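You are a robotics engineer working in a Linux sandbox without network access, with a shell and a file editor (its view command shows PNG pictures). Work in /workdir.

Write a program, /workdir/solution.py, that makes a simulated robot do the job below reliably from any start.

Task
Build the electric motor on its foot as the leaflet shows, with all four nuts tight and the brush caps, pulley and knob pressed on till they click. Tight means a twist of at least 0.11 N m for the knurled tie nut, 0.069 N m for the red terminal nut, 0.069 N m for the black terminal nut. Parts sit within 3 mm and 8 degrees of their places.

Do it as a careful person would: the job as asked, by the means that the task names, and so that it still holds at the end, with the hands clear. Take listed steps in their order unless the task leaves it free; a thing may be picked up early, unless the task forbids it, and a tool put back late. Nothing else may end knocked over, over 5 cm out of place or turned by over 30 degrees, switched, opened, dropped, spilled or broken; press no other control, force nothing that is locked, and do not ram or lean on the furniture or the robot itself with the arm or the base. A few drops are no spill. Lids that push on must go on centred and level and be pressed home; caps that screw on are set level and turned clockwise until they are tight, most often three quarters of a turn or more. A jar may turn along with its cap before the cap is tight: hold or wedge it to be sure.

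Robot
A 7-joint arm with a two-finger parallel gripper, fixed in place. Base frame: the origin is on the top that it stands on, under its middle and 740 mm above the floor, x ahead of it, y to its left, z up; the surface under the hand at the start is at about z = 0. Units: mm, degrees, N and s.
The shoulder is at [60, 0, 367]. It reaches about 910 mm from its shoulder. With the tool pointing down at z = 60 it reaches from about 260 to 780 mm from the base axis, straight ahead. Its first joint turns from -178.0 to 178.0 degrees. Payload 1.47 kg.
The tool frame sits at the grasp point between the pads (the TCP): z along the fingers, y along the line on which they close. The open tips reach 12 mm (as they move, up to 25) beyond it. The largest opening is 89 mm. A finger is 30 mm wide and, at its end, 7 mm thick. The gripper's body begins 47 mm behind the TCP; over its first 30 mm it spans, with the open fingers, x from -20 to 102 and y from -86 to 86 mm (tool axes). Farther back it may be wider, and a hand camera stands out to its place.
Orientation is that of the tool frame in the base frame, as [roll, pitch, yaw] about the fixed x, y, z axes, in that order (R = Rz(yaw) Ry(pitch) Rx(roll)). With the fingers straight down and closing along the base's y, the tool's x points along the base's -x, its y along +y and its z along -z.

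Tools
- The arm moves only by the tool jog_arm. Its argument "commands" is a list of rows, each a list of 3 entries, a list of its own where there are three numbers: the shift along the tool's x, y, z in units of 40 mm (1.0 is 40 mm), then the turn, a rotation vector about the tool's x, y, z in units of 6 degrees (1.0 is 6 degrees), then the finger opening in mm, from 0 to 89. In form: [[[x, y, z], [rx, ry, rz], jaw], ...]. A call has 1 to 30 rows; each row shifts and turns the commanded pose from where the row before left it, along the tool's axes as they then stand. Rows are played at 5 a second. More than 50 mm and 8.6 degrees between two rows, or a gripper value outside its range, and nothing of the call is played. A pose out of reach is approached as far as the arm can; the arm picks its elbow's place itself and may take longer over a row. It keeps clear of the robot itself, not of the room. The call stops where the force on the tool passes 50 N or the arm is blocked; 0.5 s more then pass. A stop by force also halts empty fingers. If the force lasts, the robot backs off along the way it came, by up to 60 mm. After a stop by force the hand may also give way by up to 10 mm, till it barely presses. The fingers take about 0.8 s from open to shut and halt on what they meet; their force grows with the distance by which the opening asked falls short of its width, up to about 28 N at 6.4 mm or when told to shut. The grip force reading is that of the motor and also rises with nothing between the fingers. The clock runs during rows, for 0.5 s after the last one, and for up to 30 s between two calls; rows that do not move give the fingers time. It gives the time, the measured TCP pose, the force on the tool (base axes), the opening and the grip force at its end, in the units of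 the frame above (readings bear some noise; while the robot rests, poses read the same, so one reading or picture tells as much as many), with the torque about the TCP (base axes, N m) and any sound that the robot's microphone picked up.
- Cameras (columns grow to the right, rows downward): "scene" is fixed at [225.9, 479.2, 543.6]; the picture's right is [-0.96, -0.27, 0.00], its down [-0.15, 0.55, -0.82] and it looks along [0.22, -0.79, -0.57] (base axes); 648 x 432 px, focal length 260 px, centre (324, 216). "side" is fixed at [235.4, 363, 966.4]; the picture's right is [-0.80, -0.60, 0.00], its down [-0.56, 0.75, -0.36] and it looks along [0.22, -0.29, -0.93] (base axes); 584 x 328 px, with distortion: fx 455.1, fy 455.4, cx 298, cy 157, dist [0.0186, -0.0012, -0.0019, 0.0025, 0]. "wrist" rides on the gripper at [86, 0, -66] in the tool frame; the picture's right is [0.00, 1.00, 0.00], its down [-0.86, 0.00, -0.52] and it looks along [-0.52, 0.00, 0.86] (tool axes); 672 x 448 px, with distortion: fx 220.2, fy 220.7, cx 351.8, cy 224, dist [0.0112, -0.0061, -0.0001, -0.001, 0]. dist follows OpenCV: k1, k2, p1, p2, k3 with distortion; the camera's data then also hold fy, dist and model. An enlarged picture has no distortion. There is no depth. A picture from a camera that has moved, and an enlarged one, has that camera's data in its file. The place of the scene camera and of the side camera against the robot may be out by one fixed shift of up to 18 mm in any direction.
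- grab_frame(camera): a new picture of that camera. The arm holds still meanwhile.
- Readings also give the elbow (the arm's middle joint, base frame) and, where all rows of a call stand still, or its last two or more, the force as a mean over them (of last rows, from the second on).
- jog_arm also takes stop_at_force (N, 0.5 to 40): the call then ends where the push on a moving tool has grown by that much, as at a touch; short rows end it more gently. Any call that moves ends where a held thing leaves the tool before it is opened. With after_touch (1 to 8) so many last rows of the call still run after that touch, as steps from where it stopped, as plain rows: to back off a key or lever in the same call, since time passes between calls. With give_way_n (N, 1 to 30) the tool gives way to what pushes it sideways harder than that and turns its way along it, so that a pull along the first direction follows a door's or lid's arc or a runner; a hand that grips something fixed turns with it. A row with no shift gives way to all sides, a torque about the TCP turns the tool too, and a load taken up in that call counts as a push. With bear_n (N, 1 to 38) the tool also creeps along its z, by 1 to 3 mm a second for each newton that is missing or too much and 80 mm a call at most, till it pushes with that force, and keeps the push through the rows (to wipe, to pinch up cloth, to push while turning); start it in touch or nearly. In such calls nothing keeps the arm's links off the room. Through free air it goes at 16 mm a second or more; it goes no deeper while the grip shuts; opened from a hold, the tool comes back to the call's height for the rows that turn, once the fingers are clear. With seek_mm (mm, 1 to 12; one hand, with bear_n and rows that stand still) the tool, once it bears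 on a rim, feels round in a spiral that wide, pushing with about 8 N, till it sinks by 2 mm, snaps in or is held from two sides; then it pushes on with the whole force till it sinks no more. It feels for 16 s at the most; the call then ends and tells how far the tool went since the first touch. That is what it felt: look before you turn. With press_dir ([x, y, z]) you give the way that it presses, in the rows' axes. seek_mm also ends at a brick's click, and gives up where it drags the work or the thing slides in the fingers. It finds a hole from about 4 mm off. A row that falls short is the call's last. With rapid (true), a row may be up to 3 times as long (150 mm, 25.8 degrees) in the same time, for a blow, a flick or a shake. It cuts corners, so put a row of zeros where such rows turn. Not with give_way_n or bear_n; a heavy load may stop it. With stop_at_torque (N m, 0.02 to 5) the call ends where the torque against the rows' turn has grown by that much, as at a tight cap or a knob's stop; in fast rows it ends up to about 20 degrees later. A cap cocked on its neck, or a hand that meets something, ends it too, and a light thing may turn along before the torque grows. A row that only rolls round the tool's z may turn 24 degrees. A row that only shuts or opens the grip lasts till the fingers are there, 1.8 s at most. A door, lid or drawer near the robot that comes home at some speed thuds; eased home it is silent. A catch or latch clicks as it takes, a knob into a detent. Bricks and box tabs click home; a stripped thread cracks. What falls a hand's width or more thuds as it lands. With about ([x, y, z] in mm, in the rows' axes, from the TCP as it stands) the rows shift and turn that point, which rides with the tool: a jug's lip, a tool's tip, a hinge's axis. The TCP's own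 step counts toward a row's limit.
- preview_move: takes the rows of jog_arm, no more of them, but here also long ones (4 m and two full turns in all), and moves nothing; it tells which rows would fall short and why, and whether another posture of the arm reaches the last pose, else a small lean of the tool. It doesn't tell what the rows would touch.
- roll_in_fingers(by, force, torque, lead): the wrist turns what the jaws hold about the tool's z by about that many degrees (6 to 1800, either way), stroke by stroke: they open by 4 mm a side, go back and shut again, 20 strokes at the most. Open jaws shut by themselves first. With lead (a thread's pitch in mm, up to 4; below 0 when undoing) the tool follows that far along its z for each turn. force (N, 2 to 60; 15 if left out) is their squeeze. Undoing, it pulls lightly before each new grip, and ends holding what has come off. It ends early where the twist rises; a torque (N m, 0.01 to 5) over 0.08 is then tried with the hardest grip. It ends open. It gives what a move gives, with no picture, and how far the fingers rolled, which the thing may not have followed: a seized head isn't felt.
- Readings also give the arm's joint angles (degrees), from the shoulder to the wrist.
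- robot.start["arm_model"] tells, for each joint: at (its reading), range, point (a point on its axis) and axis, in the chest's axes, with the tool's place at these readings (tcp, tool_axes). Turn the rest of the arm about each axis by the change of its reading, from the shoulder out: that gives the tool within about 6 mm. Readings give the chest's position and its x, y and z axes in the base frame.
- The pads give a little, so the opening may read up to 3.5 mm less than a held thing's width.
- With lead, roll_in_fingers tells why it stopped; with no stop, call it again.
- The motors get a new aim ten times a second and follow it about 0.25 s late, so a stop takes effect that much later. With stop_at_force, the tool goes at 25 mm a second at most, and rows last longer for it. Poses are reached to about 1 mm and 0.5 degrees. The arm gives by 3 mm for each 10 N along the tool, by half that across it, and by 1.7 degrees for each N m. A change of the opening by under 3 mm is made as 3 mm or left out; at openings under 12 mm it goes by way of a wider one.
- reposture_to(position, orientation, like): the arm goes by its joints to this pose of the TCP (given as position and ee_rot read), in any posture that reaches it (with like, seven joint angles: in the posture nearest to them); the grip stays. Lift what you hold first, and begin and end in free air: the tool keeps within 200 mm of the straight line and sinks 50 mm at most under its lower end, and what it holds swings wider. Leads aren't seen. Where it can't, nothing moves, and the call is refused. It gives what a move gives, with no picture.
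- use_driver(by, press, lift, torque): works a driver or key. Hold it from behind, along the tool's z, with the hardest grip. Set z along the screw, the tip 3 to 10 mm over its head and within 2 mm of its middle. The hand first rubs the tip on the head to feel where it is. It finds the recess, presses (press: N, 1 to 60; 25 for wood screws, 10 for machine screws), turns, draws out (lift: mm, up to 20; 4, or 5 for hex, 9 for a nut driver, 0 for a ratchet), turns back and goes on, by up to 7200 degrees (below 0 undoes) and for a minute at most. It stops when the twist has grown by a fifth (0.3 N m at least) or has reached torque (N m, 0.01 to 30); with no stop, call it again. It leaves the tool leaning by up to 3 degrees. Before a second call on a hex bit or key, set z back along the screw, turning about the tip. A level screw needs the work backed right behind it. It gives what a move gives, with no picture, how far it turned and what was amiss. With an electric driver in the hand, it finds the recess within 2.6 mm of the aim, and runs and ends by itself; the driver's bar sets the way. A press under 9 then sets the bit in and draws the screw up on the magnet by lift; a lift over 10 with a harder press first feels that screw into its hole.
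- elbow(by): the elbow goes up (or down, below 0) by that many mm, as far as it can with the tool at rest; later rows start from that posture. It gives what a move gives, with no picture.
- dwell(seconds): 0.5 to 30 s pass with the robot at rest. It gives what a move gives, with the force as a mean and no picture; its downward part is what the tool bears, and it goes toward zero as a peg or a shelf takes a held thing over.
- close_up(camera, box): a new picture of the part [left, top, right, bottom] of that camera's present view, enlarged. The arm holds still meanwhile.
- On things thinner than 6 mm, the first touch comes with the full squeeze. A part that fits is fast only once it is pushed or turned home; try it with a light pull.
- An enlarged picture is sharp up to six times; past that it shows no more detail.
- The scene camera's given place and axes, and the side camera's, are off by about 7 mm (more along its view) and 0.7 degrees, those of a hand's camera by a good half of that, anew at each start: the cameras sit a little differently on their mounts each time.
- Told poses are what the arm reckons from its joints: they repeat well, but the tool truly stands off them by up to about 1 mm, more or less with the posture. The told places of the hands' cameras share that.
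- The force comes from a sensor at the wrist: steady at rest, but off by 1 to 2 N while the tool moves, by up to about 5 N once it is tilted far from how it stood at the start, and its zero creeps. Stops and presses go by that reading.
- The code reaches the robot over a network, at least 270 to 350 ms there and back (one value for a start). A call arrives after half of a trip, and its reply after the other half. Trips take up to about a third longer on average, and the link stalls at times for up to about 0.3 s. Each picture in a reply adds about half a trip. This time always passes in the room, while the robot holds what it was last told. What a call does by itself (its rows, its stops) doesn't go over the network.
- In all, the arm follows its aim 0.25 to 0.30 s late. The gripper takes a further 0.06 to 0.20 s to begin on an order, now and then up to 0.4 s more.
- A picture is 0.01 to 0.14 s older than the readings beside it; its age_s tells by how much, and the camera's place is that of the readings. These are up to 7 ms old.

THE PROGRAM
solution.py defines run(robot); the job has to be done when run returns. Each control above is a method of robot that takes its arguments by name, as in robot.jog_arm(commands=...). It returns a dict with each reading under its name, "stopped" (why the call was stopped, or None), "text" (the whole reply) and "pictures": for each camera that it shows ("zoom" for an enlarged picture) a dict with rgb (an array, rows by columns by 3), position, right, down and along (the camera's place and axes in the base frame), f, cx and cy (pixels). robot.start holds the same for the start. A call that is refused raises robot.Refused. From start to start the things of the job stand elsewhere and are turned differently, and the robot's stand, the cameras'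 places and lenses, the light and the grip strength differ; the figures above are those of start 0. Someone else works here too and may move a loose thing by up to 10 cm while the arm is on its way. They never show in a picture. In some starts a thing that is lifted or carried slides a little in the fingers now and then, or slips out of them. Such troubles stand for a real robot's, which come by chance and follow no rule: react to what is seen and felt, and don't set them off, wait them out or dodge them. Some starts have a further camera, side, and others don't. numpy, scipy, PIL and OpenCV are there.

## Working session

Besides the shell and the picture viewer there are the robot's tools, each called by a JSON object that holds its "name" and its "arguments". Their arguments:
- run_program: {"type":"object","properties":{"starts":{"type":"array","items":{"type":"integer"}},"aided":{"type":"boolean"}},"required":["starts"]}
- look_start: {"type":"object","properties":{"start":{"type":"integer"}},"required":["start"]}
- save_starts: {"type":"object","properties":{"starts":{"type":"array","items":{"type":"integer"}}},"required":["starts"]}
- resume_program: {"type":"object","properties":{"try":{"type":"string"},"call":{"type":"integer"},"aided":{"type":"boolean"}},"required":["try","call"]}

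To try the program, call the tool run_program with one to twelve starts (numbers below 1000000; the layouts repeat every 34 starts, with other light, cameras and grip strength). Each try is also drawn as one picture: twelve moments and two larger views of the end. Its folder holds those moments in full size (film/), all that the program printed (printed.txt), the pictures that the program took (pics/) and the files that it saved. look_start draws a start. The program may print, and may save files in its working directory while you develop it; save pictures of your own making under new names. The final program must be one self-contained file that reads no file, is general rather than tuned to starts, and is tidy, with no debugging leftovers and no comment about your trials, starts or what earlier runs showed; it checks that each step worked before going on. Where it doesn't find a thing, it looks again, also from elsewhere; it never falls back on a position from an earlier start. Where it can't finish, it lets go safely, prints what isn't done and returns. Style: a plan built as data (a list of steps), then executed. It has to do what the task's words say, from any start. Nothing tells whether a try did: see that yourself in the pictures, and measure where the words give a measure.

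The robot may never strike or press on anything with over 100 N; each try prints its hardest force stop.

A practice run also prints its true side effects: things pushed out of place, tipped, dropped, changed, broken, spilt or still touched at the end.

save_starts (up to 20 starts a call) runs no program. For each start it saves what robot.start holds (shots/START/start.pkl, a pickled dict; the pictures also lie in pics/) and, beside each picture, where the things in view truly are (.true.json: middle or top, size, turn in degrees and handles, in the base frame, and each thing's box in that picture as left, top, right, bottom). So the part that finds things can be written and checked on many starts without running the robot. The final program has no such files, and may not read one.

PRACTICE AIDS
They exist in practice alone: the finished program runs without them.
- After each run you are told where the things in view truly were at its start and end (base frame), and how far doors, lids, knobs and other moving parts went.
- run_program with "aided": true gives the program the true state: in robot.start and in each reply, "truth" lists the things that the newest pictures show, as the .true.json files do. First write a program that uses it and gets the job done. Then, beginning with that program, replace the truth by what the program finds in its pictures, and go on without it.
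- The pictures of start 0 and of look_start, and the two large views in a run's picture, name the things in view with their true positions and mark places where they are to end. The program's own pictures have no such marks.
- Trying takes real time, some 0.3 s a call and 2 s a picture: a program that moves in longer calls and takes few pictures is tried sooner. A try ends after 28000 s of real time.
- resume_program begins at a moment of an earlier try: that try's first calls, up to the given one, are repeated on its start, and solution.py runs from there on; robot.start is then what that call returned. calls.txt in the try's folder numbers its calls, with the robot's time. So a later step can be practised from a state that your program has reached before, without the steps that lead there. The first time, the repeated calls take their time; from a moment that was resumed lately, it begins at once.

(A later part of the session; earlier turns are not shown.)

```bash
cd /workdir; cat src/50_foot.py src/60_room.py
```

```text
# ---------------------------------------------------------------- the foot and the hand camera's mount

def opponent(rgb):
    """Lightness, red against green and yellow against blue, each free of the light's strength."""
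    tone = np.log(rgb.astype(np.float32) + 24)
    return np.stack([tone.mean(-1), tone[..., 0] - tone[..., 1], tone[..., 1] - tone[..., 2]], -1)


def foot_colours(xy):
    """The foot from above, as opponent colours against the bench."""
    patches = [(FOOT[0], (0, 0.3, 0.5)), (FOOT[1], (-0.5, 0.08, 0.03)), (FOOT[3], (0.1, 0.2, 0.8)),
               (FOOT[4], (0, 0.9, 0.1)), (FOOT[6], (-0.2, 0.5, 0.25))]
    colours = np.zeros(xy.shape[:-1] + (3,), np.float32)
    for solid, colour in patches:
        colours[solid.beyond(xy) < 0] = colour
    return colours


def guess_feet(view, count=3):
    """The places on the bench that look most like the foot, with their likeness."""
    cell, weights = 3.0, np.float32([0.35, 1.0, 0.7])
    grid = lattice(np.arange(-300, 951, cell), np.arange(-900, 901, cell))
    points = with_z(grid, PLATE_TOP + 2)
    pixels = view.project(points)
    inside = view.holds(pixels) & (view.camera.inside(points)[..., 2] > 50)
    plan = opponent(view.sample(pixels)) * weights
    plan[~inside] = np.median(plan[inside], 0)
    plan += np.random.default_rng(0).normal(0, 0.02, plan.shape).astype(np.float32)
    patch = lattice(*[np.arange(-96, 97, cell)] * 2)
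    best, best_yaw = -1.0, 0.0
    for yaw in range(0, 360, 8):
        template = cv2.GaussianBlur(foot_colours(patch @ spin(yaw)[:2, :2]) * weights, (0, 0), 1.0)
        likeness = cv2.matchTemplate(plan, template, cv2.TM_CCOEFF_NORMED)
        best_yaw, best = np.where(likeness > best, yaw, best_yaw), np.maximum(best, likeness)
    peaks = np.argwhere(best == ndimage.maximum_filter(best, 21))
    peaks = sorted(map(tuple, peaks), key=lambda peak: -best[peak])[:count]
    half = len(patch) // 2
    return [(float(best[i, j]), flat(*grid[i + half, j + half], 0, best_yaw[i, j])) for i, j in peaks]


def lay_on_holes(view, foot):
    """The pose near this one that has the bearing on a brass spot and the holes on wood-coloured ones."""
    cell, half = 0.5, 90
    near = lattice(*[np.arange(-36.0, 37)] * 2)
    rgb = cv2.GaussianBlur(view.sample(view.project(foot(with_z(near, 22)))).astype(np.float32), (0, 0), 5)
    foot = foot * flat(*near.reshape(-1, 2)[(rgb[..., 1] - rgb[..., 2]).argmax()])
    patch = with_z(lattice(*[np.arange(-half, half, cell)] * 2), FOOT_HOLES[0, 2])
    wood = opponent(view.sample(view.project(foot(patch))))[..., 1:].sum(-1)
    spots = np.clip(cv2.GaussianBlur(wood, (0, 0), 1.3 / cell) - cv2.GaussianBlur(wood, (0, 0), 3.5 / cell), -0.1, 0.1)
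    shifts = lattice(*[np.arange(-5, 5.1, 0.5)] * 2).reshape(-1, 2)
    best = (-np.inf, foot)
    for yaw in np.arange(-9, 9.1):
        for scale in np.arange(0.92, 1.09, 0.02):
            holes = scale * FOOT_HOLES[:, :2] @ spin(yaw)[:2, :2].T
            index = np.clip(np.round((shifts[:, None] + holes + half) / cell).astype(int), 0, len(spots) - 1)
            score = spots[index[..., 0], index[..., 1]].mean(1)
            if score.max() > best[0]:
                best = (score.max(), foot * flat(*shifts[score.argmax()], 0, yaw))
    return best[1]


def find_holes(view, foot, screens=()):
    """The foot's holes that the picture shows near their expected places: their points and pixels."""
    patch = with_z(lattice(*[np.arange(-5.5, 5.6, 0.25)] * 2), 0)
    radius = np.linalg.norm(patch, axis=-1)
    centres = foot(FOOT_HOLES)
    clear = ~hidden(centres, view.eye, [(foot, FOOT[3:])] + view.screens + list(screens), 2.0)
    for _ in range(2):
        pixels = view.project(centres[:, None, None] + patch)
        rgb = view.sample(pixels).astype(float)
        wood = rgb[..., 0] - rgb[..., 2]
        ground = np.median(wood[:, radius > 4], 1)[:, None, None]
        peak = np.percentile(wood[:, radius < 4], 93, 1)[:, None, None]
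        share = (wood - ground) / np.maximum(peak - ground, 1)
        spot = np.clip(2 * share - 0.5, 0, 1) * (radius < 4.5)
        area = spot.sum((1, 2))
        centres = centres + (spot[..., None] * patch).sum((1, 2)) / np.maximum(area, 1)[:, None]
    good = (clear & view.holds(pixels).all((1, 2)) & ((peak - ground).ravel() > 9) & (np.abs(area / 16 - 12.5) < 5)
            & (np.percentile(share[:, radius > 4], 97, 1) < 0.4))
    return FOOT_HOLES[good], view.project(centres[good])


def fit_foot(views, foot, mount):
    """Fits the foot's place and the camera's mount to the holes. Also gives how many holes agree in each view."""
    state = vec(mount.p, turn_of(mount.R), foot.p[:2], foot.yaw)
    usual = np.array([5, 5, 10, 0.5, 0.5, 0.5])

    def poses(x):
        return flat(x[6], x[7], 0, x[8]), Pose(x[:3], turn(x[3:6]))

    def misses(x, sightings):
        place, seat = poses(x)
        return [(view.project(place(points), view.told * seat) - pixels) / view.scale(place.p)
                for view, (points, pixels) in zip(views, sightings)]

    for rough in (True, False):
        foot, mount = poses(state)
        for view in views:
            view.camera = view.told * mount
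        sightings = [find_holes(view, lay_on_holes(view, foot) if rough else foot) for view in views]
        state = least_squares(lambda x: vec(np.vstack(misses(x, sightings)).ravel(), 0.6 * x[:6] / usual),
                              state, loss='soft_l1', f_scale=0.4).x
    return *poses(state), [int((np.linalg.norm(miss, axis=1) < 0.9).sum()) for miss in misses(state, sightings)]
# ---------------------------------------------------------------- room for the hand

SKY, LEAFLET_TOP, WALL = 330.0, 275.0, 400
STAND = [Solid(slab(284, 354), 73, 102, (0, 45)), Solid(112, 0, 75),
         Solid(55, 100, 120, (-113, 172)), Solid(38, 100, 900, (-113, 172))]
ROBOT = STAND + [Solid(65, 100, 120, (60, 0)), Solid(55, 100, 300, (60, 0)), Solid(88, 290, 450, (60, 0))]


def disc(radius):
    span = np.arange(-np.floor(radius), radius + 0.01)
    return (np.linalg.norm(lattice(span, span), axis=-1) <= radius + 0.3).astype(np.uint8)


class Room:
    """How high things stand around the foot, millimetre by millimetre, and where the robot's stand is."""

    CORNER, SIZE, MARGINS = np.array([-640, -520]), (1280, 1040), (12, 6, 3, 1.5, 0)

    def __init__(self, foot, ground=LEAFLET_TOP, bodies=()):
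        """ground holds the heights of what has no model, bodies are (pose, solids) pairs."""
        self.foot = foot
        heights = np.zeros(self.SIZE, np.float32) + ground
        heights[:, WALL - self.CORNER[1]:] = 2000
        for pose, solids in bodies:
            place = foot.inverse() * pose
            for solid in solids:
                if place.lean < 5:
                    cover = self.cover(place(with_z(solid.corners, solid.high)))
                    np.maximum(heights, place.p[2] + solid.high, out=heights, where=cover)
                else:
                    points = place(solid.skin(0.7))
                    np.maximum.at(heights, self.cells(points), points[:, 2])
        self.levels = [cv2.dilate(heights, disc(margin)) for margin in self.MARGINS]

    @classmethod
    def cells(cls, points):
        return tuple(np.clip(np.round(points[:, :2] - cls.CORNER).astype(int), 0, np.array(cls.SIZE) - 1).T)

    @classmethod
    def cover(cls, outline):
        corners = ((outline[:, 1::-1] - cls.CORNER[::-1]) * 8).astype(np.int32)
        return cv2.fillPoly(np.zeros(cls.SIZE, np.uint8), [corners], 1, shift=3) > 0

    def around(self, points, headroom=0.4, fixed=ROBOT):
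        """The widest margin that is free around these points; below 0, how deep they reach into something."""
        near = points[(np.abs(points[:, :2] - [0, 45]) < [185, 205]).all(1)]
        to_stand = min(solid.distance(near).min() for solid in fixed) if len(near) else np.inf
        points = self.foot.inside(points)
        cells, lowest = self.cells(points), points[:, 2] - headroom
        for margin, level in zip(self.MARGINS, self.levels):
            depth = max((level[cells] - lowest).max(), margin - to_stand)
            if depth <= 0:
                return margin
        return -depth

    def free_spots(self, reach):
        """Points of the bare bench, each with the distance to the nearest thing, where that is over reach."""
        clear = cv2.distanceTransform(np.uint8(self.levels[-1] == 0), cv2.DIST_L2, 5)
        spots = with_z(lattice(spread(-400, 300, 20), spread(-260, 200, 20)).reshape(-1, 2), 0)
        spots, clear = self.foot(spots), clear[self.cells(spots)]
        clear = np.minimum(clear, STAND[0].beyond(spots[:, :2]) - 60)
        return spots[clear > reach], clear[clear > reach]

    def along(self, poses, body, headroom=0.4):
        return min([self.around(pose(body), headroom) for pose in poses], default=self.MARGINS[0])


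def way_up(linkage, room, pose, height, body):
    """Poses from this one up to the height: straight up where there is room, else drawing back along the fingers."""
    back, ways = pose.R[:2, 2] / min(pose.R[2, 2], -0.5), []
    rises = spread(0, max(height - pose.p[2], 0), 12)[1:]
    wanted = min(room.around(pose(body)), 3)
    for slant in (0, 1, 2):
        way = [linkage.within_reach(pose.shifted(vec(slant * back * np.clip(rise - 6, 0, 130), rise))) for rise in rises]
        ways.append((room.along(way, body), -slant, way))
        if ways[-1][0] >= wanted or np.linalg.norm(back) < 0.1:
            break
    return max(ways)[2]


def approachable(linkage, room, tool, body):
    """Whether the arm can come down to this pose."""
    if linkage.posture(tool) is None:
        return False
    way = way_up(linkage, room, tool, tool.p[2] + 120, body)
    above = linkage.posture(way[-1])
    return room.along(way, body) >= 0 and above is not None and room.around(linkage.forearm(above), 16, STAND) > -4


def plan_route(arm, room, goal, body):
    """Poses up from the hand and down to the goal, no higher than it takes to swing the body's points across."""
    linkage, start, routes = arm.linkage, arm.aim, []
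    lowest = max(start.p[2], goal.p[2])
    for height in spread(lowest, max(lowest, SKY + 40), 20):
        up = [start] + way_up(linkage, room, start, height, body)
        down = way_up(linkage, room, goal, height, body)[::-1] + [goal]
        first, last = linkage.posture(up[-1], arm.joints), linkage.posture(down[0])
        if first is None or last is None:
            continue
        margin = min(min(room.around(linkage.place(joints)[0](body), 16), room.around(linkage.forearm(joints), 16, STAND))
                     for joints in postures_between(first, last))
        routes.append((margin, -height, up, down))
        if margin >= room.MARGINS[0]:
            break
    if not routes or max(routes)[0] < -8:
        raise Trouble('the way is blocked')
    return max(routes)[2:]


def travel(arm, room, goal, opening=None, load=None):
    """Brings the hand up, across and down to the goal: empty with this opening, or holding the load's points."""
    widths = np.round([arm.gap, arm.gap if opening is None else opening])
    body = hand_points(widths.max() + 1, widths.min())
    up, down = plan_route(arm, room, goal, body if load is None else np.vstack([body, load]))
    arm.go(*up[2::2], up[-1], *([] if opening is None else [opening]))
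    arm.swing(down[0])
    arm.go(*down[2::2], goal, None)
```

```bash
cd /workdir; cat src/65_find.py
```

```text
# ---------------------------------------------------------------- finding things in pictures

class Thing:
    """A part of the kit and where it is. An unsure one wants a closer look; shunned are the holds that failed on it."""

    def __init__(self, kind, pose, unsure=False):
        self.kind, self.pose, self.solids, self.unsure = kind, pose, SHAPES[kind], unsure
        self.grip, self.shunned = GRIPS.get(kind), []

    @property
    def body(self):
        return self.pose, self.solids

    @property
    def middle(self):
        return self.pose(skin_of(self.kind).mean(0))

    @property
    def round(self):
        """Whether it looks the same however it is turned on the bench."""
        return abs(self.pose.R[2, 2]) > 0.99 and all(solid.round for solid in self.solids)

    @property
    def upright(self):
        return self.pose.lean < 1

    def shadow(self):
        """Its outline on the bench."""
        return Solid(cv2.convexHull(np.float32(self.pose(skin_of(self.kind))[:, :2]))[:, 0], 0, 0)

    def repeats(self, other):
        return (self.kind == other.kind and np.linalg.norm(self.middle - other.middle) < 3
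                and abs(self.pose.R[:, 2] @ other.pose.R[:, 2]) > 0.95)

    def overlaps(self, other):
        """Whether the two would take up the same room."""
        for one, two in ((self, other), (other, self)):
            points = two.pose.inside(0.75 * one.pose(skin_of(one.kind)) + 0.25 * one.middle)
            if np.mean(np.min([solid.distance(points) for solid in two.solids], 0) < 0.4) > 0.3:
                return True
        return False


@lru_cache(maxsize=None)
def skin_of(kind):
    step = max(solid.radius for solid in SHAPES[kind]) ** 0.5 * 0.8
    return np.vstack([solid.skin(step) for solid in SHAPES[kind]])


def resting(kind, tilt=(0, 0), level=0.0):
    """The pose of a thing tilted by this rotation vector with its lowest point on the level."""
    axes = turn(vec(tilt[:2], 0))
    return Pose((level - (skin_of(kind) @ axes[2]).min()) * UP, axes)


def end_for_end(kind, pose, shift=0):
    """The pose in which a part takes up the same room with its ends changed over."""
    return pose * Pose((skin_of(kind)[:, 2].max() + shift) * UP, turn([0, 180, 0]))


class Mosaic:
    """A stretch of the bench from above, a cell to the millimetre, put together from several close-ups."""

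    def __init__(self, foot, views, bench):
        self.foot, self.views, self.bench = foot, views, bench
        spans = np.vstack([self.footprint(view, 0) for view in views])
        self.corner = np.maximum(spans.min(0), Room.CORNER).astype(int)
        self.size = np.minimum(spans.max(0), Room.CORNER + Room.SIZE).astype(int) - self.corner
        self.sights = [self.sight(view) for view in views]

    @staticmethod
    def frame(view):
        return np.float32([[0, 0], [1, 0], [1, 1], [0, 1]] * (view.size - 1))

    def footprint(self, view, z):
        return self.foot.inside(view.on_level(self.frame(view), z))[:, :2]

    def laid_flat(self, view, image, z):
        """The cells that a picture covers at this height, and the image in them."""
        outline = self.footprint(view, z) - self.corner
        low = np.clip(outline.min(0), 0, self.size - 8).astype(int)
        high = np.clip(outline.max(0), low + 8, self.size).astype(int)
        mapping = cv2.getPerspectiveTransform(self.frame(view), np.float32(outline - low)[:, ::-1].copy())
        return tuple(map(slice, low, high)), cv2.warpPerspective(image, mapping, (high - low)[::-1].tolist())

    @staticmethod
    def sight(view):
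        """Which pixels look past the hand and the robot's stand."""
        pixels = lattice(*[spread(0, side - 1, 8) for side in view.size[::-1]])[..., ::-1]
        blocked = hidden(view.on_level(pixels.reshape(-1, 2), 1), view.eye, view.screens + [(Pose(), ROBOT)], 1.0)
        sight = cv2.resize(np.float32(~blocked.reshape(pixels.shape[:2])), view.size.tolist())
        return cv2.erode(sight, disc(5), borderValue=0)

    @lru_cache(maxsize=8)
    def field(self, z):
        """The sharp edges that lie at this height, as complex numbers: their strength and twice their direction."""
        total, count = np.zeros(self.size, np.complex64), np.zeros(self.size, np.float32)
        for view, sight in zip(self.views, self.sights):
            cells, tone = self.laid_flat(view, view.tone(0.8), z)
            edge = ((cv2.Sobel(tone, -1, 0, 1) + 1j * cv2.Sobel(tone, -1, 1, 0)) ** 2).sum(-1) / 64 + 1e-9
            steep = np.sqrt(np.abs(edge))
            ridge = np.maximum(steep - 0.8 * cv2.GaussianBlur(steep, (0, 0), 2.5) - 0.004, 0)
            seen = self.laid_flat(view, sight, z)[1]
            total[cells] += seen * edge / np.abs(edge) * ridge / (ridge + FAINT)
            count[cells] += seen
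        total /= np.maximum(count, 1)
        return cv2.GaussianBlur(total[..., None].view(np.float32), (0, 0), 0.9).view(np.complex64)[..., 0]

    def seeds(self, kind, rest, where, count):
        """The poses of a thing, resting so and within the mask where, whose outline from above is seen best."""
        solids, eye = SHAPES[kind], rest.inside(5000 * UP)
        reach = np.linalg.norm(rest(skin_of(kind))[:, :2], axis=1).max()
        edges = [edge for solid in solids for edge in solid.edges(eye, max(2, reach / 9))]
        points, ways = np.vstack([edge[0] for edge in edges]), np.vstack([edge[1] for edge in edges]) @ rest.R.T
        keep = ~hidden(points, eye, [(Pose(), solids)]) & (np.abs(ways[:, 2]) < 0.8)
        points, ways = rest(points[keep]), ways[keep]
        turning = not Thing(kind, rest).round
        stride = 2 if turning else 1
        cells = np.argwhere(where[::stride, ::stride]) * stride
        levels = 4 * np.round(points[:, 2] / 4 - 0.01)
        fields, row = {z: self.field(z) for z in set(levels)}, [self.size[1], 1]
        spots, best, best_yaw = cells @ row, -1.0, 0.0
        for yaw in np.arange(0, 360, min(180 / reach, 12) if turning else 360):
            score = 0
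            for z, point, way in zip(levels, points @ spin(yaw).T, unit(ways[:, :2]) @ spin(yaw)[:2, :2].T):
                edge = fields[z].take(spots + int(np.round(point[:2]) @ row), mode='clip')
                score = score + (edge * np.complex64(complex(way[1], way[0]) ** 2)).real
            best_yaw, best = np.where(score > best, yaw, best_yaw), np.maximum(best, score)
        found = []
        while len(found) < count and np.max(best, initial=0) > 0.04 * len(points):
            top = best.argmax()
            found.append((best[top], Thing(kind, self.foot * flat(*cells[top] + self.corner, 0, best_yaw[top]) * rest)))
            best = np.where(np.linalg.norm(cells - cells[top], axis=1) < 9, 0, best)
        return found

    def candidates(self, kind, rest, where):
        """Likely things of a kind that rest in this way, each with its likeness from 0 to 1."""
        seeds = self.seeds(kind, rest, where, 30)
        if kind == 'carbon brush':
            seeds += [(score, Thing(kind, end_for_end(kind, thing.pose))) for score, thing in seeds]
        seeds = [(thing, score, best_views(self.views, thing.middle)) for score, thing in seeds]
        seeds = [(score * looks(thing, views, self.bench), thing, views) for thing, score, views in seeds if views]
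        return [(self.rate(thing, views), thing) for _, thing, views in sorted(seeds, key=lambda seed: -seed[0])[:5]]

    def rate(self, thing, views):
        """Sets the thing where the pictures have it, and tells its likeness."""
        freedom = [2, 2, 0, 0, 0, 0 if thing.round else 4]
        fits = [fit_edges([view], thing.solids, thing.pose, freedom, (2.5, 1.5, 0.8)) for view in views]
        thing.pose = max(fits, key=lambda fit: fit.support).pose
        return np.mean([fit.support for fit in fits]) * looks(thing, views, self.bench)

    def bears_out(self, thing):
        """Whether the thing is still there, as far as these pictures can tell."""
        views = best_views(self.views, thing.middle)
        return not views or self.rate(Thing(thing.kind, thing.pose), views) > 0.2

    def find(self, wanted, known, doubted, within):
        """Things of the wanted kinds (a list, with repeats) within a mask, apart from known and doubted ones.

        It looks for things standing on the bench, then for fallen ones, then on top of other things.
        """
        wanted, found = list(wanted), []
        window = tuple(map(slice, self.corner - Room.CORNER, self.corner - Room.CORNER + self.size))
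        marked = within[window] & (cv2.dilate(np.uint8(np.abs(self.field(12)) > 0.15), disc(20)) > 0)
        pool, off_foot = [], ~(Room.cover(FOOT[0].corners) | Room.cover(FOOT[2].corners))[window]
        for rests, least, on_top in ((slice(1), 0.45, False), (slice(1, None), 0.45, False), (slice(None), 0.2, True)):
            bodies = [(self.foot, FOOT)] + [thing.body for thing in known + found]
            tops = np.round(Room(self.foot, 0, bodies).levels[3][window])
            levels = [z for z in np.unique(tops) if 0 < z < 70 and (tops == z).sum() > 1200] if on_top else [0]
            for kind in sorted(set(wanted)):
                for level in levels:
                    where = marked & (tops == level if on_top else off_foot)
                    for tilt, rise in RESTS[kind][rests]:
                        pool += self.candidates(kind, resting(kind, tilt, level + rise), where)
            for likeness, thing in sorted(pool, key=lambda entry: -entry[0]):
                if (likeness > least and thing.kind in wanted and not any(map(thing.overlaps, known + found))
                        and not any(map(thing.repeats, doubted))):
                    thing.unsure = likeness < 0.4 or on_top or not thing.upright
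                    wanted.remove(thing.kind)
                    found.append(thing)
        return found

    def bare(self):
        """The cells of the room's map in which some picture shows plain bench."""
        bare = np.zeros(self.size, bool)
        for view, sight in zip(self.views, self.sights):
            tone = view.tone(1.5)
            steep = np.linalg.norm(np.dstack([cv2.Sobel(tone, -1, 1, 0), cv2.Sobel(tone, -1, 0, 1)]), axis=-1) / 8
            tint = opponent(np.exp(tone) - 24) - self.bench
            patches, _ = ndimage.label((steep < 0.03) & (np.abs(tint) < [0.8, 0.05, 0.05]).all(-1) & (sight > 0.5))
            large = np.bincount(patches.ravel()) > 0.03 * patches.size
            cells, plain = self.laid_flat(view, np.float32(large[patches] & (patches > 0)), 0)
            bare[cells] |= plain > 0.5
        before = self.corner - Room.CORNER
        return np.pad(bare, np.transpose([before, Room.SIZE - before - self.size]))

    def ground(self, things):
        """Safe heights for all that is neither bench nor one of the things: the leaflets and other kits."""
        known = Room(self.foot, 0, [(self.foot, FOOT)] + [thing.body for thing in things]).levels[0]
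        by_stand = cv2.dilate(np.uint8(Room.cover(self.foot.inside(with_z(STAND[0].corners, 0)))), disc(70)) > 0
        clutter = np.uint8(~self.bare() & ((known == 0) | (known > SKY)) & ~by_stand)
        clutter = cv2.morphologyEx(clutter, cv2.MORPH_OPEN, disc(5))
        depth = cv2.distanceTransform(clutter, cv2.DIST_L2, 5)
        far = cv2.morphologyEx(clutter * (np.arange(Room.SIZE[1]) + Room.CORNER[1] > 130), cv2.MORPH_OPEN, np.ones((50, 40), np.uint8))
        run = np.maximum.accumulate(cv2.dilate(far, np.ones((11, 5), np.uint8)), axis=1).cumsum(1)
        return np.float32(np.where(run > 0, np.minimum(1.8 * run, LEAFLET_TOP), clutter * np.minimum(20 + 2 * depth, 160)))


def colours_at(view, points, screens=()):
    """The opponent colours of those of the points that are in plain sight."""
    pixels = view.project(points)
    pixels = pixels[view.holds(pixels) & ~hidden(points, view.eye, view.screens + list(screens))]
    return opponent(view.sample(pixels)) if len(pixels) else np.zeros((0, 3))


def bench_colour(foot, views):
    spots = lattice(spread(-300, 300, 15), spread(-200, 150, 15)).reshape(-1, 2)
    spots = foot(with_z(spots[FOOT[0].beyond(spots) > 15], 0))
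    return np.median(np.vstack([colours_at(view, spots) for view in views]), 0)


def paint_match(thing, views, bench):
    """From 0 to 1, how well the colour seen suits the thing's kind; glare in some of the pictures does little harm."""
    due = np.array(PAINTS[thing.kind])
    points = thing.pose(thing.solids[-1].skin(1.2) if thing.kind == 'carbon brush' else skin_of(thing.kind))
    play = np.array([0.45, 0.06, 0.06]) + [0, 0.3, 0.3] * np.abs(due)
    samples = [colours_at(view, points, [thing.body]) for view in views]
    matches = [np.exp(-0.5 * np.sum(((np.median(colours, 0) - bench - due) / play) ** 2))
               for colours in samples if len(colours) > 5]
    return (np.max(matches) + np.mean(matches)) / 2 * ends_match(thing, views) if matches else 0.0


def ends_match(thing, views, screens=()):
    """From 0 to 1, how clearly a brush's copper end stands out from its carbon; 1 for the other kinds."""
    if thing.kind != 'carbon brush':
        return 1.0
    carbon, copper = [np.vstack([colours_at(view, thing.pose(solid.skin(1.2)), [thing.body, *screens]) for view in views])
                      for solid in thing.solids]
    if min(len(carbon), len(copper)) < 6:
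        return 0.0
    lighter, redder, _ = np.median(copper, 0) - np.median(carbon, 0)
    return float(np.clip(min(lighter / 0.2, redder / 0.06), 0, 1))


def looks(thing, views, bench):
    """From 0 to 1, how much the pictures show a thing of this colour with plain bench around it."""
    around, way = thing.shadow().rim(3)
    around = with_z(around + 5 * way[:, ::-1] * [1, -1], 0)
    if thing.pose(skin_of(thing.kind))[:, 2].min() > 10:
        return 0.7 * paint_match(thing, views, bench)
    colours = np.vstack([colours_at(view, around, [thing.body]) for view in views])
    plain = (np.abs(colours - bench)[:, 1:] < 0.06).all(1).sum() / max(len(colours), 1)
    return paint_match(thing, views, bench) * min(0.3 + plain, 1)


def best_views(views, point, count=3):
    """The pictures that show a point nearest to their middle."""
    pixels = [view.project(point) for view in views]
    shown = [(np.abs(pixel / view.size - 0.5).max(), i) for i, (view, pixel) in enumerate(zip(views, pixels))
             if view.holds(pixel, 12) and not hidden(point[None], view.eye, view.screens + [(Pose(), ROBOT)])[0]]
    return [views[i] for _, i in sorted(shown)[:count]]
```

```bash
cd /workdir; cat src/70_survey.py
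```

```text
# ---------------------------------------------------------------- looking the bench over

def locate_foot(arm, eye):
    """Finds the foot in the room's cameras, then measures it and the hand camera's mount from several sides."""
    guesses = [(likeness, name, pose) for name, view in eye.wide.items() for likeness, pose in guess_feet(view)]
    for _, name, guess in sorted(guesses, key=lambda guess: -guess[0]):
        view = eye.look_at(guess([0, 0, PLATE_TOP]), 200, name)
        foot = lay_on_holes(view, guess)
        if len(find_holes(view, foot)[0]) >= 15:
            break
    else:
        raise Trouble('the foot is not to be seen')
    arm.play(arm.linkage.within_reach(arm.tool.at_height(max(arm.tool.p[2], SKY + 50))))
    views = []
    for height, twist, lean in ((SKY, 100, 0), (150, 100, 0), (170, 50, 20), (150, 0, 0), (170, -50, -20), (150, -100, 0)):
        top = foot([0, 0, PLATE_TOP])
        arm.swing(eye.stance(top, height, arm.linkage.bearing_of(top) + twist, lean, -20 if views else 0))
        views.append(eye.look_at(top, 170))
        if len(views) == 1:
            foot, eye.mount, _ = fit_foot(views, foot, eye.mount)
    foot, eye.mount, _ = fit_foot(views, foot, eye.mount)
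    return foot, views


def overhead(linkage, room, point):
    """The pose nearest to high over a point of the bench that leaves the arm at ease."""
    shifts = lattice(*[np.arange(-320, 321, 40)] * 2).reshape(-1, 2)
    for shift in sorted(shifts, key=np.linalg.norm):
        spot = vec(point[:2] + shift, SKY)
        tool = Pose(spot, pointing_down(linkage.bearing_of(spot)))
        if min(linkage.slack(tool)) > 4 and room.around(tool(hand_points(WIDEST, WIDEST))) >= room.MARGINS[0]:
            return tool
    raise Trouble('a part of the bench is out of sight')


Finding = namedtuple('Finding', 'merit clarity pose')


class Bench:
    """What stands where, kept up to date by looking."""

    WHOLE = lattice(spread(-380, 300, 170), spread(-220, 200, 140))
    NEARBY = lattice([-70, 70], [-55, 55])
    KIT = [step.part for step in PLAN] + ['brush block', 'spare block']

    def __init__(self, arm, eye):
        self.arm, self.eye, self.last_seen = arm, eye, None
        self.loose, self.built, self.doubted, self.taken = [], [], [], []
        self.foot, views = locate_foot(arm, eye)
        tiles = self.tiles(self.WHOLE, Room(self.foot))
        views += best_views(tiles, self.foot([0, 0, PLATE_TOP]), 6)
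        self.foot, eye.mount, counts = fit_foot(views, self.foot, eye.mount)
        if sum(count > 30 for count in counts) < 5:
            raise Trouble('the foot could not be measured')
        for view in tiles:
            view.camera = view.told * eye.mount
        self.colour = bench_colour(self.foot, tiles)
        mosaic = Mosaic(self.foot, tiles, self.colour)
        self.range = Room.cover(np.add(slab(1040, 640), [-20, -40]))
        self.take_stock(mosaic)
        self.ground = mosaic.ground(self.loose)
        self.range &= self.ground <= (90 if self.missing() else 0)

    def tiles(self, grid, room):
        """Close-ups from high above of the bench around these points of the foot's frame."""
        tiles, points = [], self.foot(with_z(np.vstack([row[::(-1) ** i] for i, row in enumerate(grid)]), 0))
        for point in points[STAND[0].beyond(points[:, :2]) > -50]:
            try:
                travel(self.arm, room, overhead(self.arm.linkage, Room(self.foot), point), WIDEST)
            except Trouble as trouble:
                print(f'A look is left out: {trouble}.')
                continue
            tiles.append(self.eye.look_at(point, 260))
        if not tiles:
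            raise Trouble('the bench cannot be looked at')
        return tiles

    def missing(self):
        kinds = list(self.KIT)
        for thing in self.loose + self.built:
            if thing.kind in kinds:
                kinds.remove(thing.kind)
        return kinds

    def take_stock(self, mosaic):
        """Strikes off the things that the mosaic doesn't bear out and adds the missing ones that it shows."""
        for thing in [thing for thing in self.loose if not in_block(thing) and not mosaic.bears_out(thing)]:
            self.take(thing)
        if 'brush block' in self.missing():
            self.loose = [thing for thing in self.loose if not in_block(thing)]
        others = [kind for kind in self.missing() if kind != 'carbon brush']
        found = mosaic.find(others, self.loose + self.built, self.doubted, self.range)
        self.loose += found + [Thing('carbon brush', block.pose * flat(x, 0, 4))
                               for block in found if block.kind == 'brush block' for x in (-19, 19)]
        brushes = [kind for kind in self.missing() if kind == 'carbon brush']
        self.loose += mosaic.find(brushes, self.loose + self.built, self.doubted, self.range)

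    def search(self, grid):
        known = list(self.loose)
        self.take_stock(Mosaic(self.foot, self.tiles(grid, self.room()), self.colour))
        for thing in self.loose:
            thing.unsure |= thing not in known

    def take(self, thing):
        """Notes that a thing is no longer where it stood."""
        self.loose.remove(thing)
        self.taken.append(Thing(thing.kind, thing.pose))

    def miss(self, point):
        """Notes where something went missing."""
        self.last_seen = self.foot.inside(point)[:2]

    def doubt(self, thing):
        """Notes that a thing and its surroundings need another look."""
        thing.unsure = True
        self.miss(thing.pose.p)

    def locate(self, kind):
        """A loose thing of this kind. What has gone missing is looked for nearby, then all over the bench."""
        grids = [self.WHOLE, self.WHOLE + [60, -60]]
        for _ in range(8):
            if self.last_seen is not None:
                self.search(self.last_seen + self.NEARBY)
            self.last_seen = None
            while kind in self.missing() and grids:
                self.search(grids.pop(0))
            things = [thing for thing in self.loose if thing.kind == kind]
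            if not things:
                break
            thing = min(things, key=lambda thing: (not thing.unsure, np.linalg.norm(thing.pose.p - self.foot.p)))
            if not thing.unsure or self.examine(thing):
                return thing
            self.take(thing)
            self.doubted.append(thing)
            self.miss(thing.pose.p)
        raise Trouble('it is not to be seen')

    def bodies(self, but=None):
        rests = [(gone.pose.at_height(0), PLATE_REST) for gone in self.taken
                 if gone.kind == 'brush plate' and gone.pose.p[2] > 5]
        return [(self.foot, FOOT)] + rests + [thing.body for thing in self.loose + self.built if thing is not but]

    def room(self, but=None):
        return Room(self.foot, self.ground, self.bodies(but))

    def screens(self, thing):
        """The bodies that might hide a part of this thing."""
        return [(pose, solids) for pose, solids in self.bodies(thing) if np.linalg.norm(pose.p - thing.pose.p) < 170]

    def picture_of(self, thing, margin=22):
        return self.eye.look_at(thing.middle, 1.2 * np.ptp(skin_of(thing.kind), axis=0).max() + margin)

    def pictures_around(self, thing):
        """Close-ups of a thing from up to three sides, each from as near as there is room."""
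        linkage, room, views = self.arm.linkage, self.room(), []
        top = vec(thing.middle[:2], thing.pose(skin_of(thing.kind))[:, 2].max())
        outward, body = linkage.bearing_of(top), hand_points(40, 40)
        for twist in (110, 0, -110):
            stances = (Pose(top, spin(outward) @ turn([0, -lean, 0]) @ pointing_down(twist)) * Pose(-height * UP)
                       for height in range(55, 260, 20) for lean in (0, 25, -25, 45))
            stance = next((tool for tool in stances if min(linkage.slack(tool)) > 4 and room.around(tool(body), 10) >= 6
                           and approachable(linkage, room, tool, body)), None)
            if stance:
                travel(self.arm, room, stance, 40)
                views.append(self.picture_of(thing, 30))
        return views

    def fit(self, thing, views, freedom, reach):
        return fit_edges(views, thing.solids, thing.pose, freedom, steps_from(reach), self.screens(thing))

    def gauge(self, thing, view, lowest, highest):
        """How much higher than thought the thing is, within these bounds, and how clearly that is seen."""
        rises, screens = spread(lowest, highest, 0.5), self.screens(thing)
        sights = [sharpness(view, thing.solids, thing.pose.raised(rise), screens) for rise in rises]
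        clarity = [sharp @ telling / (telling.sum() + 3) for sharp, telling in sights]
        return rises[np.argmax(clarity)], max(clarity)

    def examine(self, thing):
        """Measures from several sides how a thing has come to rest. Returns whether it is there at all."""
        views, screens, kind, guess = self.pictures_around(thing), self.screens(thing), thing.kind, thing.pose
        if not views:
            return False
        guesses = [guess.shifted(vec(shift, 0)) for shift in [(0, 0), *ring(6, 6)]]
        best = likeliest(kind, views, screens, guesses)
        if best.clarity < 0.55:
            best = likeliest(kind, views, screens, [best.pose, *other_rests(thing)], 4)
        if kind not in ALIKE_ENDS + ('armature',):
            other = likeliest(kind, views, screens, [end_for_end(kind, best.pose, shift) for shift in (0, -4, 4)]
                                   + [end_for_end(kind, pose) for pose in guesses])
            best = likeliest(kind, views, screens, [best.pose, end_for_end(kind, other.pose)])
            best = other if other.merit > best.merit + 0.04 * abs(best.merit) else best
        elif best.pose.lean > 120:
            best = best._replace(pose=end_for_end(kind, best.pose))
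        best = appraise(Thing(kind, squared_up(Thing(kind, best.pose))), views, screens)
        thing.unsure = best.clarity < 0.42
        thing.pose = guess if thing.unsure else best.pose
        return not thing.unsure


def appraise(thing, views, screens):
    """How well the pictures bear a thing out where it is."""
    sharp = np.hstack([sharpness(view, thing.solids, thing.pose, screens)[0] for view in views])
    sharp = sharp * ends_match(thing, views, screens)
    sunk = thing.pose(skin_of(thing.kind))[:, 2].min() < -2.2
    return Finding((sharp - 0.35).sum() - 1000 * sunk, sharp.sum() / (len(sharp) + 3), thing.pose)


def likeliest(kind, views, screens, guesses, reach=2.5):
    """The pose near any of the guesses that suits the pictures best, and how well."""
    def fitted(guess, reach):
        pose = fit_edges(views, SHAPES[kind], guess, [3, 3, 3, 8, 8, 8], steps_from(reach), screens).pose
        return appraise(Thing(kind, pose), views, screens)

    best = max((fitted(guess, reach) for guess in guesses), key=lambda finding: finding.merit)
    for reach in (4, 2.5, 1.5):
        best = max(best, fitted(best.pose, reach), key=lambda finding: finding.merit)
    return best


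def other_rests(thing):
    """The poses in which a thing might rest at about the same spot."""
    kind, skin, poses = thing.kind, skin_of(thing.kind), []
    for tilt, _ in RESTS[kind]:
        rest = resting(kind, tilt, thing.pose(skin)[:, 2].min())
        rest = rest.shifted(vec(-rest(skin.mean(0))[:2], 0))
        poses += [flat(*thing.middle[:2], 0, yaw) * rest for yaw in range(0, 360, 360 if Thing(kind, rest).round else 20)]
    return poses


def in_block(thing):
    return thing.kind == 'carbon brush' and thing.pose.lean < 8 and abs(thing.pose.p[2] - 4) < 1.8


def squared_up(thing):
    """The thing's pose, set exactly upright, level or on the bench where it nearly is so."""
    pose, skin = thing.pose, skin_of(thing.kind)
    off = wrap(pose.lean, 90)
    if abs(off) < 150 / np.ptp(skin, axis=0).max() ** 1.2:
        axes = turn(off * unit(np.cross(pose.R[:, 2], UP))) @ pose.R
        pose = Pose(thing.middle - axes @ skin.mean(0), axes)
    lowest = pose(skin)[:, 2].min()
    return pose.raised(-lowest) if abs(lowest) < 1.8 else pose
```

```bash
cd /workdir; cat src/75_grasp.py
```

```text
# ---------------------------------------------------------------- choosing grips

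CRAMP = {12: 0, 6: 1, 3: 4, 1.5: 12, 0: 40}
OPEN_TO_TAKE, OPEN_TO_LEAVE = 14, 6


def hand_on(grip, heading, lean=0, aside=0):
    """The tool's pose in a part's frame. A leaning hand holds the part near the lower corner of its pads."""
    side, sine, cosine = 1 if lean >= 0 else -1, np.sin(np.radians(abs(lean))), np.cos(np.radians(lean))
    corner_height = max(grip.floor, grip.tips - 16 * sine)
    corner_past = min((grip.tips + 2.5 - corner_height) / max(sine, 1e-6), 16) * cosine
    axes = pointing_down(heading) @ turn([0, lean, 0])
    corner = (aside - side * corner_past) * spin(heading)[:, 0] + [grip.x, 0, corner_height]
    return Pose(corner - axes @ [-side * 16, 0, tip_reach(grip.width)], axes)


def hand_around(grip, opening):
    return hand_points(round(grip.width + opening), round(grip.width))


def touch_of(grip, hand):
    """The length along which the pads touch a part that the hand holds so."""
    x, _, z = hand.inside(spread(*grip.span, 0.25)[:, None] * UP + [grip.x, 0, 0]).T
    return 0.25 * np.sum((np.abs(x) < 15) & (np.abs(z - tip_reach(grip.width) + 16) < 16))


def cleared(room, thing, hand):
    """The hand, raised out of whatever the thing rests on."""
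    tool = thing.pose * hand
    depth = -room.around(tool(hand_around(thing.grip, OPEN_TO_TAKE)))
    return thing.pose.inverse() * tool.raised(depth + 0.3) if depth > 0 else hand


def plain_holds(room, thing):
    """Ways to take a thing that stands upright, as (drawback, tool's pose in the thing's frame), best first."""
    grip = thing.grip
    styles = [(0, 0), (0, 8), (0, -8)] + [(sign * lean, 0) for lean in (10, 20, 28, 36) for sign in (1, -1)]
    styles += [(0, 11), (0, -11), (45, 0), (-45, 0), (54, 0), (54, -2), (60, 0), (60, -2)]
    holds = []
    for lean, aside in styles:
        headings = range(0, 360, 10 if lean < 50 else 4) if grip.closing is None else (grip.closing - 90, grip.closing + 90)
        drawback = 0.5 * abs(lean) + 0.25 * abs(aside) + 12 * (abs(aside) > 8)
        holds += [(drawback, hand_on(grip, heading, lean, aside)) for heading in headings]
    if thing.kind == 'brush plate':
        holds = [(drawback, cleared(room, thing, hand)) for drawback, hand in holds]
    return [hold for hold in holds if touch_of(grip, hold[1]) > 1.5]


def pinches(room, thing):
    """Ways to take a thing that has fallen over, with the fingers closing level, as plain_holds gives them."""
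    grip, up, holds = thing.grip, thing.pose.R[2], []
    if grip.closing is not None:
        closings = (grip.closing, grip.closing + 180)
    else:
        closings = range(0, 360, 20) if abs(up[2]) > 0.97 else (bearing(up) - 90, bearing(up) + 90)
    for closing in closings:
        across = spin(closing)[:, 0]
        if abs(up @ across) > 0.9:
            continue
        for lean in (0, 20, -20, -28, -35, 35, 45, 54, 60):
            along = turn(lean * across) @ unit((up @ across) * across - up)
            axes = np.stack([np.cross(across, along), across, along], 1)
            for aside in np.arange(-24, 24.1, 2):
                hand = Pose([grip.x, 0, np.mean(grip.span)] - axes @ [aside, 0, tip_reach(grip.width) - 12], axes)
                hand = cleared(room, thing, hand)
                touch = touch_of(grip, hand)
                if touch > min(3.5, 0.6 * np.ptp(grip.span), 0.45 * grip.width):
                    holds.append((0.05 * abs(lean) + 40 / touch + 0.02 * abs(aside), hand))
    return sorted(holds, key=lambda hold: hold[0])


def holds_on(room, thing):
    """The ways to take a thing as it rests; those like one that has failed on it come off worse."""
    return [(drawback + 25 * sum((thing.pose * hand).apart(tool)[1] < 15 for tool in thing.shunned), hand)
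            for drawback, hand in (plain_holds if thing.pose.lean < 15 else pinches)(room, thing)]


def awkwardness(linkage, room, tool, body):
    """How cramped, twisted or stretched the arm is at a pose; infinite where it can't be."""
    twist, slack = abs(linkage.twist_of(tool)), min(linkage.slack(tool) + linkage.slack(tool.raised(25)))
    if twist > TWIST_LIMIT or slack < -3 or tool.lean < 115:
        return np.inf
    strain = max(twist - 100, 0) / 10 + twist / 200 + max(20 - slack, 0) ** 2 / 30
    return CRAMP.get(room.around(tool(body)), np.inf) + strain


def takeable(linkage, room, thing, hand):
    """Whether the hand can get there, and would touch the thing with its pads alone."""
    points = hand(hand_around(thing.grip, 2))
    points = points[np.linalg.norm(points, axis=1) < 100]
    return (min(solid.distance(points).min() for solid in thing.solids) > -1
            and approachable(linkage, room, thing.pose * hand, hand_around(thing.grip, OPEN_TO_TAKE)))


def turned_poses(kind, pose):
    """The poses in which a part looks as it does in this one."""
    yaws = range(0, 360, 10) if GRIPS[kind].closing is None else (0,) if kind == 'field core' else (0, 180)
    return [pose * flat(0, 0, 0, yaw) for yaw in yaws]


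def easiest_goal(linkage, room, grip, hand, goals):
    """Of the part's goal poses, the one that suits this hold best, after its awkwardness."""
    body = hand_around(grip, OPEN_TO_LEAVE)
    costs = [awkwardness(linkage, room, goal * hand, body) for goal in goals]
    for i in np.argsort(costs):
        if np.isfinite(costs[i]) and linkage.posture(goals[i] * hand) is not None:
            return costs[i], goals[i]
    return np.inf, None


def choose_hold(linkage, room, thing, holds, goals):
    """The hold that serves best to take a thing and to set it at one of the goals; None if none does."""
    body, best, best_hand, tried = hand_around(thing.grip, OPEN_TO_TAKE), np.inf, None, {}
    for drawback, hand in holds:
        cost = drawback + awkwardness(linkage, room, thing.pose * hand, body) if drawback < best else np.inf
        if cost < best:
            in_hand = hand.inverse()
            style = tuple(vec(in_hand.p, in_hand.R[:, 2], in_hand.R[:, 0] * (thing.grip.closing is not None)).round(1))
            if style not in tried:
                tried[style] = easiest_goal(linkage, room, thing.grip, hand, goals)[0]
            if cost + tried[style] < best and takeable(linkage, room, thing, hand):
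                best, best_hand = cost + tried[style], hand
    return best_hand


def parking_spots(linkage, room, thing):
    """A few roomy spots of the bench within the arm's easy reach."""
    skin = skin_of(thing.kind)
    reach = np.linalg.norm((skin - skin.mean(0))[:, :2], axis=1).max()
    spots, clear = room.free_spots(reach + 14)
    costs = (np.abs(np.linalg.norm((spots - linkage.shoulder)[:, :2], axis=1) - 470) / 40
             - np.minimum(clear - reach, 60) / 8 + np.linalg.norm(spots - thing.middle, axis=1) / 100)
    chosen = []
    for spot in spots[np.argsort(costs)]:
        if len(chosen) < 8 and all(np.linalg.norm(spot - other) > 50 for other in chosen):
            chosen.append(spot)
    return chosen


def set_down(part, hand, tilt):
    """How the held part comes down on the bench, tilted about the fingers' line: its pose and the fall that is left."""
    rests = [resting(part.kind, way * tilt * hand.R[:, 1]) for way in (1, -1)]
    rest = max(rests, key=lambda rest: (rest * hand).lean)
    fall = max(0.8 - (rest * hand)(hand_around(part.grip, OPEN_TO_LEAVE))[:, 2].min(), 0)
    return rest.shifted(vec(-rest(skin_of(part.kind).mean(0))[:2], fall)), fall


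def parkings(linkage, room, part, hand, tilt, spots):
    """The poses in which the hand can leave a part at one of the spots, the easiest first."""
    rest, body = set_down(part, hand, tilt)[0], hand_around(part.grip, OPEN_TO_TAKE)
    for spot in spots:
        poses = [flat(*spot, yaw) * rest for yaw in range(0, 360, 15)]
        costs = [awkwardness(linkage, room, pose * hand, body) for pose in poses]
        for i in np.argsort(costs):
            if costs[i] < 12 and approachable(linkage, room, poses[i] * hand, body):
                yield poses[i]


def choose_parking(linkage, room, thing, goals, tilt):
    """A hold on a thing and a pose on the bench, tilted so, from which it can be taken on; None if there is none."""
    holds, body = holds_on(room, thing), hand_around(thing.grip, OPEN_TO_TAKE)
    falls = [set_down(thing, hand, tilt)[1] for _, hand in holds]
    ranked = [(drawback + 1.5 * fall + awkwardness(linkage, room, thing.pose * hand, body), hand)
              for (drawback, hand), fall in zip(holds, falls) if fall < min(8, 0.55 * thing.grip.width)]
    hands = (hand for cost, hand in sorted(ranked, key=lambda hold: hold[0])
             if np.isfinite(cost) and takeable(linkage, room, thing, hand))
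    spots = parking_spots(linkage, room, thing)
    for hand in islice(hands, 4):
        for pose in islice(parkings(linkage, room, thing, hand, tilt, spots), 30):
            parked = Thing(thing.kind, pose.raised(-pose(skin_of(thing.kind))[:, 2].min()))
            if choose_move(linkage, room, parked, goals, (0,) if tilt else ()):
                return hand, pose
    return None


def choose_move(linkage, room, thing, goals, tilts=(0, 90)):
    """Sets a thing's grip and gives the hold, with the pose in which to park it first (None: straight to a goal).

    A fallen thing is parked upright or, where that is too much for one move, on its side so that the next one can do.
    """
    kind, thing.grip = thing.kind, GRIPS[thing.kind]
    if thing.pose.lean < 6 or kind in ('armature', 'carbon brush'):
        hand = choose_hold(linkage, room, thing, holds_on(room, thing), goals)
        if hand:
            return hand, None
    for tilt in tilts:
        if thing.upright and tilt or kind == 'armature' and not thing.upright and not tilt:
            continue
        for thing.grip in [GRIPS[kind]] + SPARE_GRIPS.get(kind, []) * (not tilt):
            move = choose_parking(linkage, room, thing, goals, tilt)
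            if move:
                return move
    return None


def choose_stroke(linkage, room, grip, pose):
    """The poses of the longest clockwise stroke that the hand has room for around a nut."""
    body, best, outward = hand_around(grip, OPEN_TO_LEAVE), (0, None), linkage.bearing_of(pose.p)
    for aside in (0, 8, -8):
        hands = [Pose(pose.p) * hand_on(grip, outward + twist, 0, aside) for twist in range(135, -136, -5)]
        margins = np.array([room.around(hand(body)) for hand in hands])
        for margin, worth in ((3, 1.0), (1.5, 0.6)):
            for span, in ndimage.find_objects(ndimage.label(margins >= margin)[0]):
                first = int(np.clip(len(hands) // 2 - 18, span.start, max(span.start, span.stop - 37)))
                stroke = hands[first:min(span.stop, first + 37)]
                merit = min(len(stroke), 20) * worth * (0.6 if aside else 1) + 0.01 * len(stroke)
                if merit > best[0] and len(stroke) > 4:
                    best = merit, stroke
    if best[1] is None:
        raise Trouble('there is no room to turn it')
    return best[1]


def fingertips_on(top, heading, lean=0, aside=0, across=0):
    """The tool's pose with this spot of the shut finger tips on a point."""
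    axes = pointing_down(heading) @ turn([0, lean, 0])
    return Pose(top - axes @ [aside, across, tip_reach(0)], axes)


def choose_push(linkage, room, top):
    """The pose in which the shut finger tips rest on this point."""
    tools = [fingertips_on(top, heading, 0, aside) for aside in (0, 8, -8) for heading in range(0, 360, 10)]
    costs = [awkwardness(linkage, room, tool, hand_points(0, 0)) + np.linalg.norm((tool.p - top)[:2]) / 4
             for tool in tools]
    if np.isinf(min(costs)):
        raise Trouble('there is no room to press it')
    return tools[int(np.argmin(costs))]


def choose_slide(linkage, room, thing, goals):
    """A pose with the shut finger tips on a hemmed-in thing, and the shift that brings it to where it can be taken."""
    skin, body = thing.pose(skin_of(thing.kind)), hand_points(0, 0)
    top = vec(skin[skin[:, 2] > skin[:, 2].max() - 0.5, :2].mean(0), skin[:, 2].max())
    spots = [(0, aside, across) for aside in (0, 8, -8, 13, -13) for across in (0, 4, -4)]
    spots += [(lean, -16 * np.sign(lean), 0) for lean in (20, -20, 40, -40)]
    tools = [(abs(lean) + abs(aside) / 2 + abs(across), fingertips_on(top, heading, lean, aside, across))
             for lean, aside, across in spots for heading in range(0, 360, 15)]
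    tools = [(drawback + awkwardness(linkage, room, tool, body), tool) for drawback, tool in tools]
    tools = [tool for cost, tool in sorted(tools, key=lambda entry: entry[0]) if np.isfinite(cost)]
    slides = []
    for shift in with_z(np.vstack([ring(length, 24) for length in (20, 40)]), 0):
        shifts = spread(0.2, 1, 0.2)[:, None] * shift
        margins = [room.around(skin + part, -1.5) for part in shifts]
        if min(margins) >= 0:
            rolling = np.linalg.norm(np.cross(thing.pose.R[:, 2], unit(shift))) * (abs(thing.pose.R[2, 2]) < 0.7)
            slides.append((20 * rolling - sum(margins), shifts))
    for _, shifts in sorted(slides, key=lambda slide: slide[0])[:8]:
        tool = next((tool for tool in tools[:60] if room.along(map(tool.shifted, shifts), body) >= 0
                     and approachable(linkage, room, tool, body)), None)
        if tool and choose_move(linkage, room, Thing(thing.kind, thing.pose.shifted(shifts[-1])), goals):
            return tool, shifts[-1]
    raise Trouble('there is no room to take it')
```

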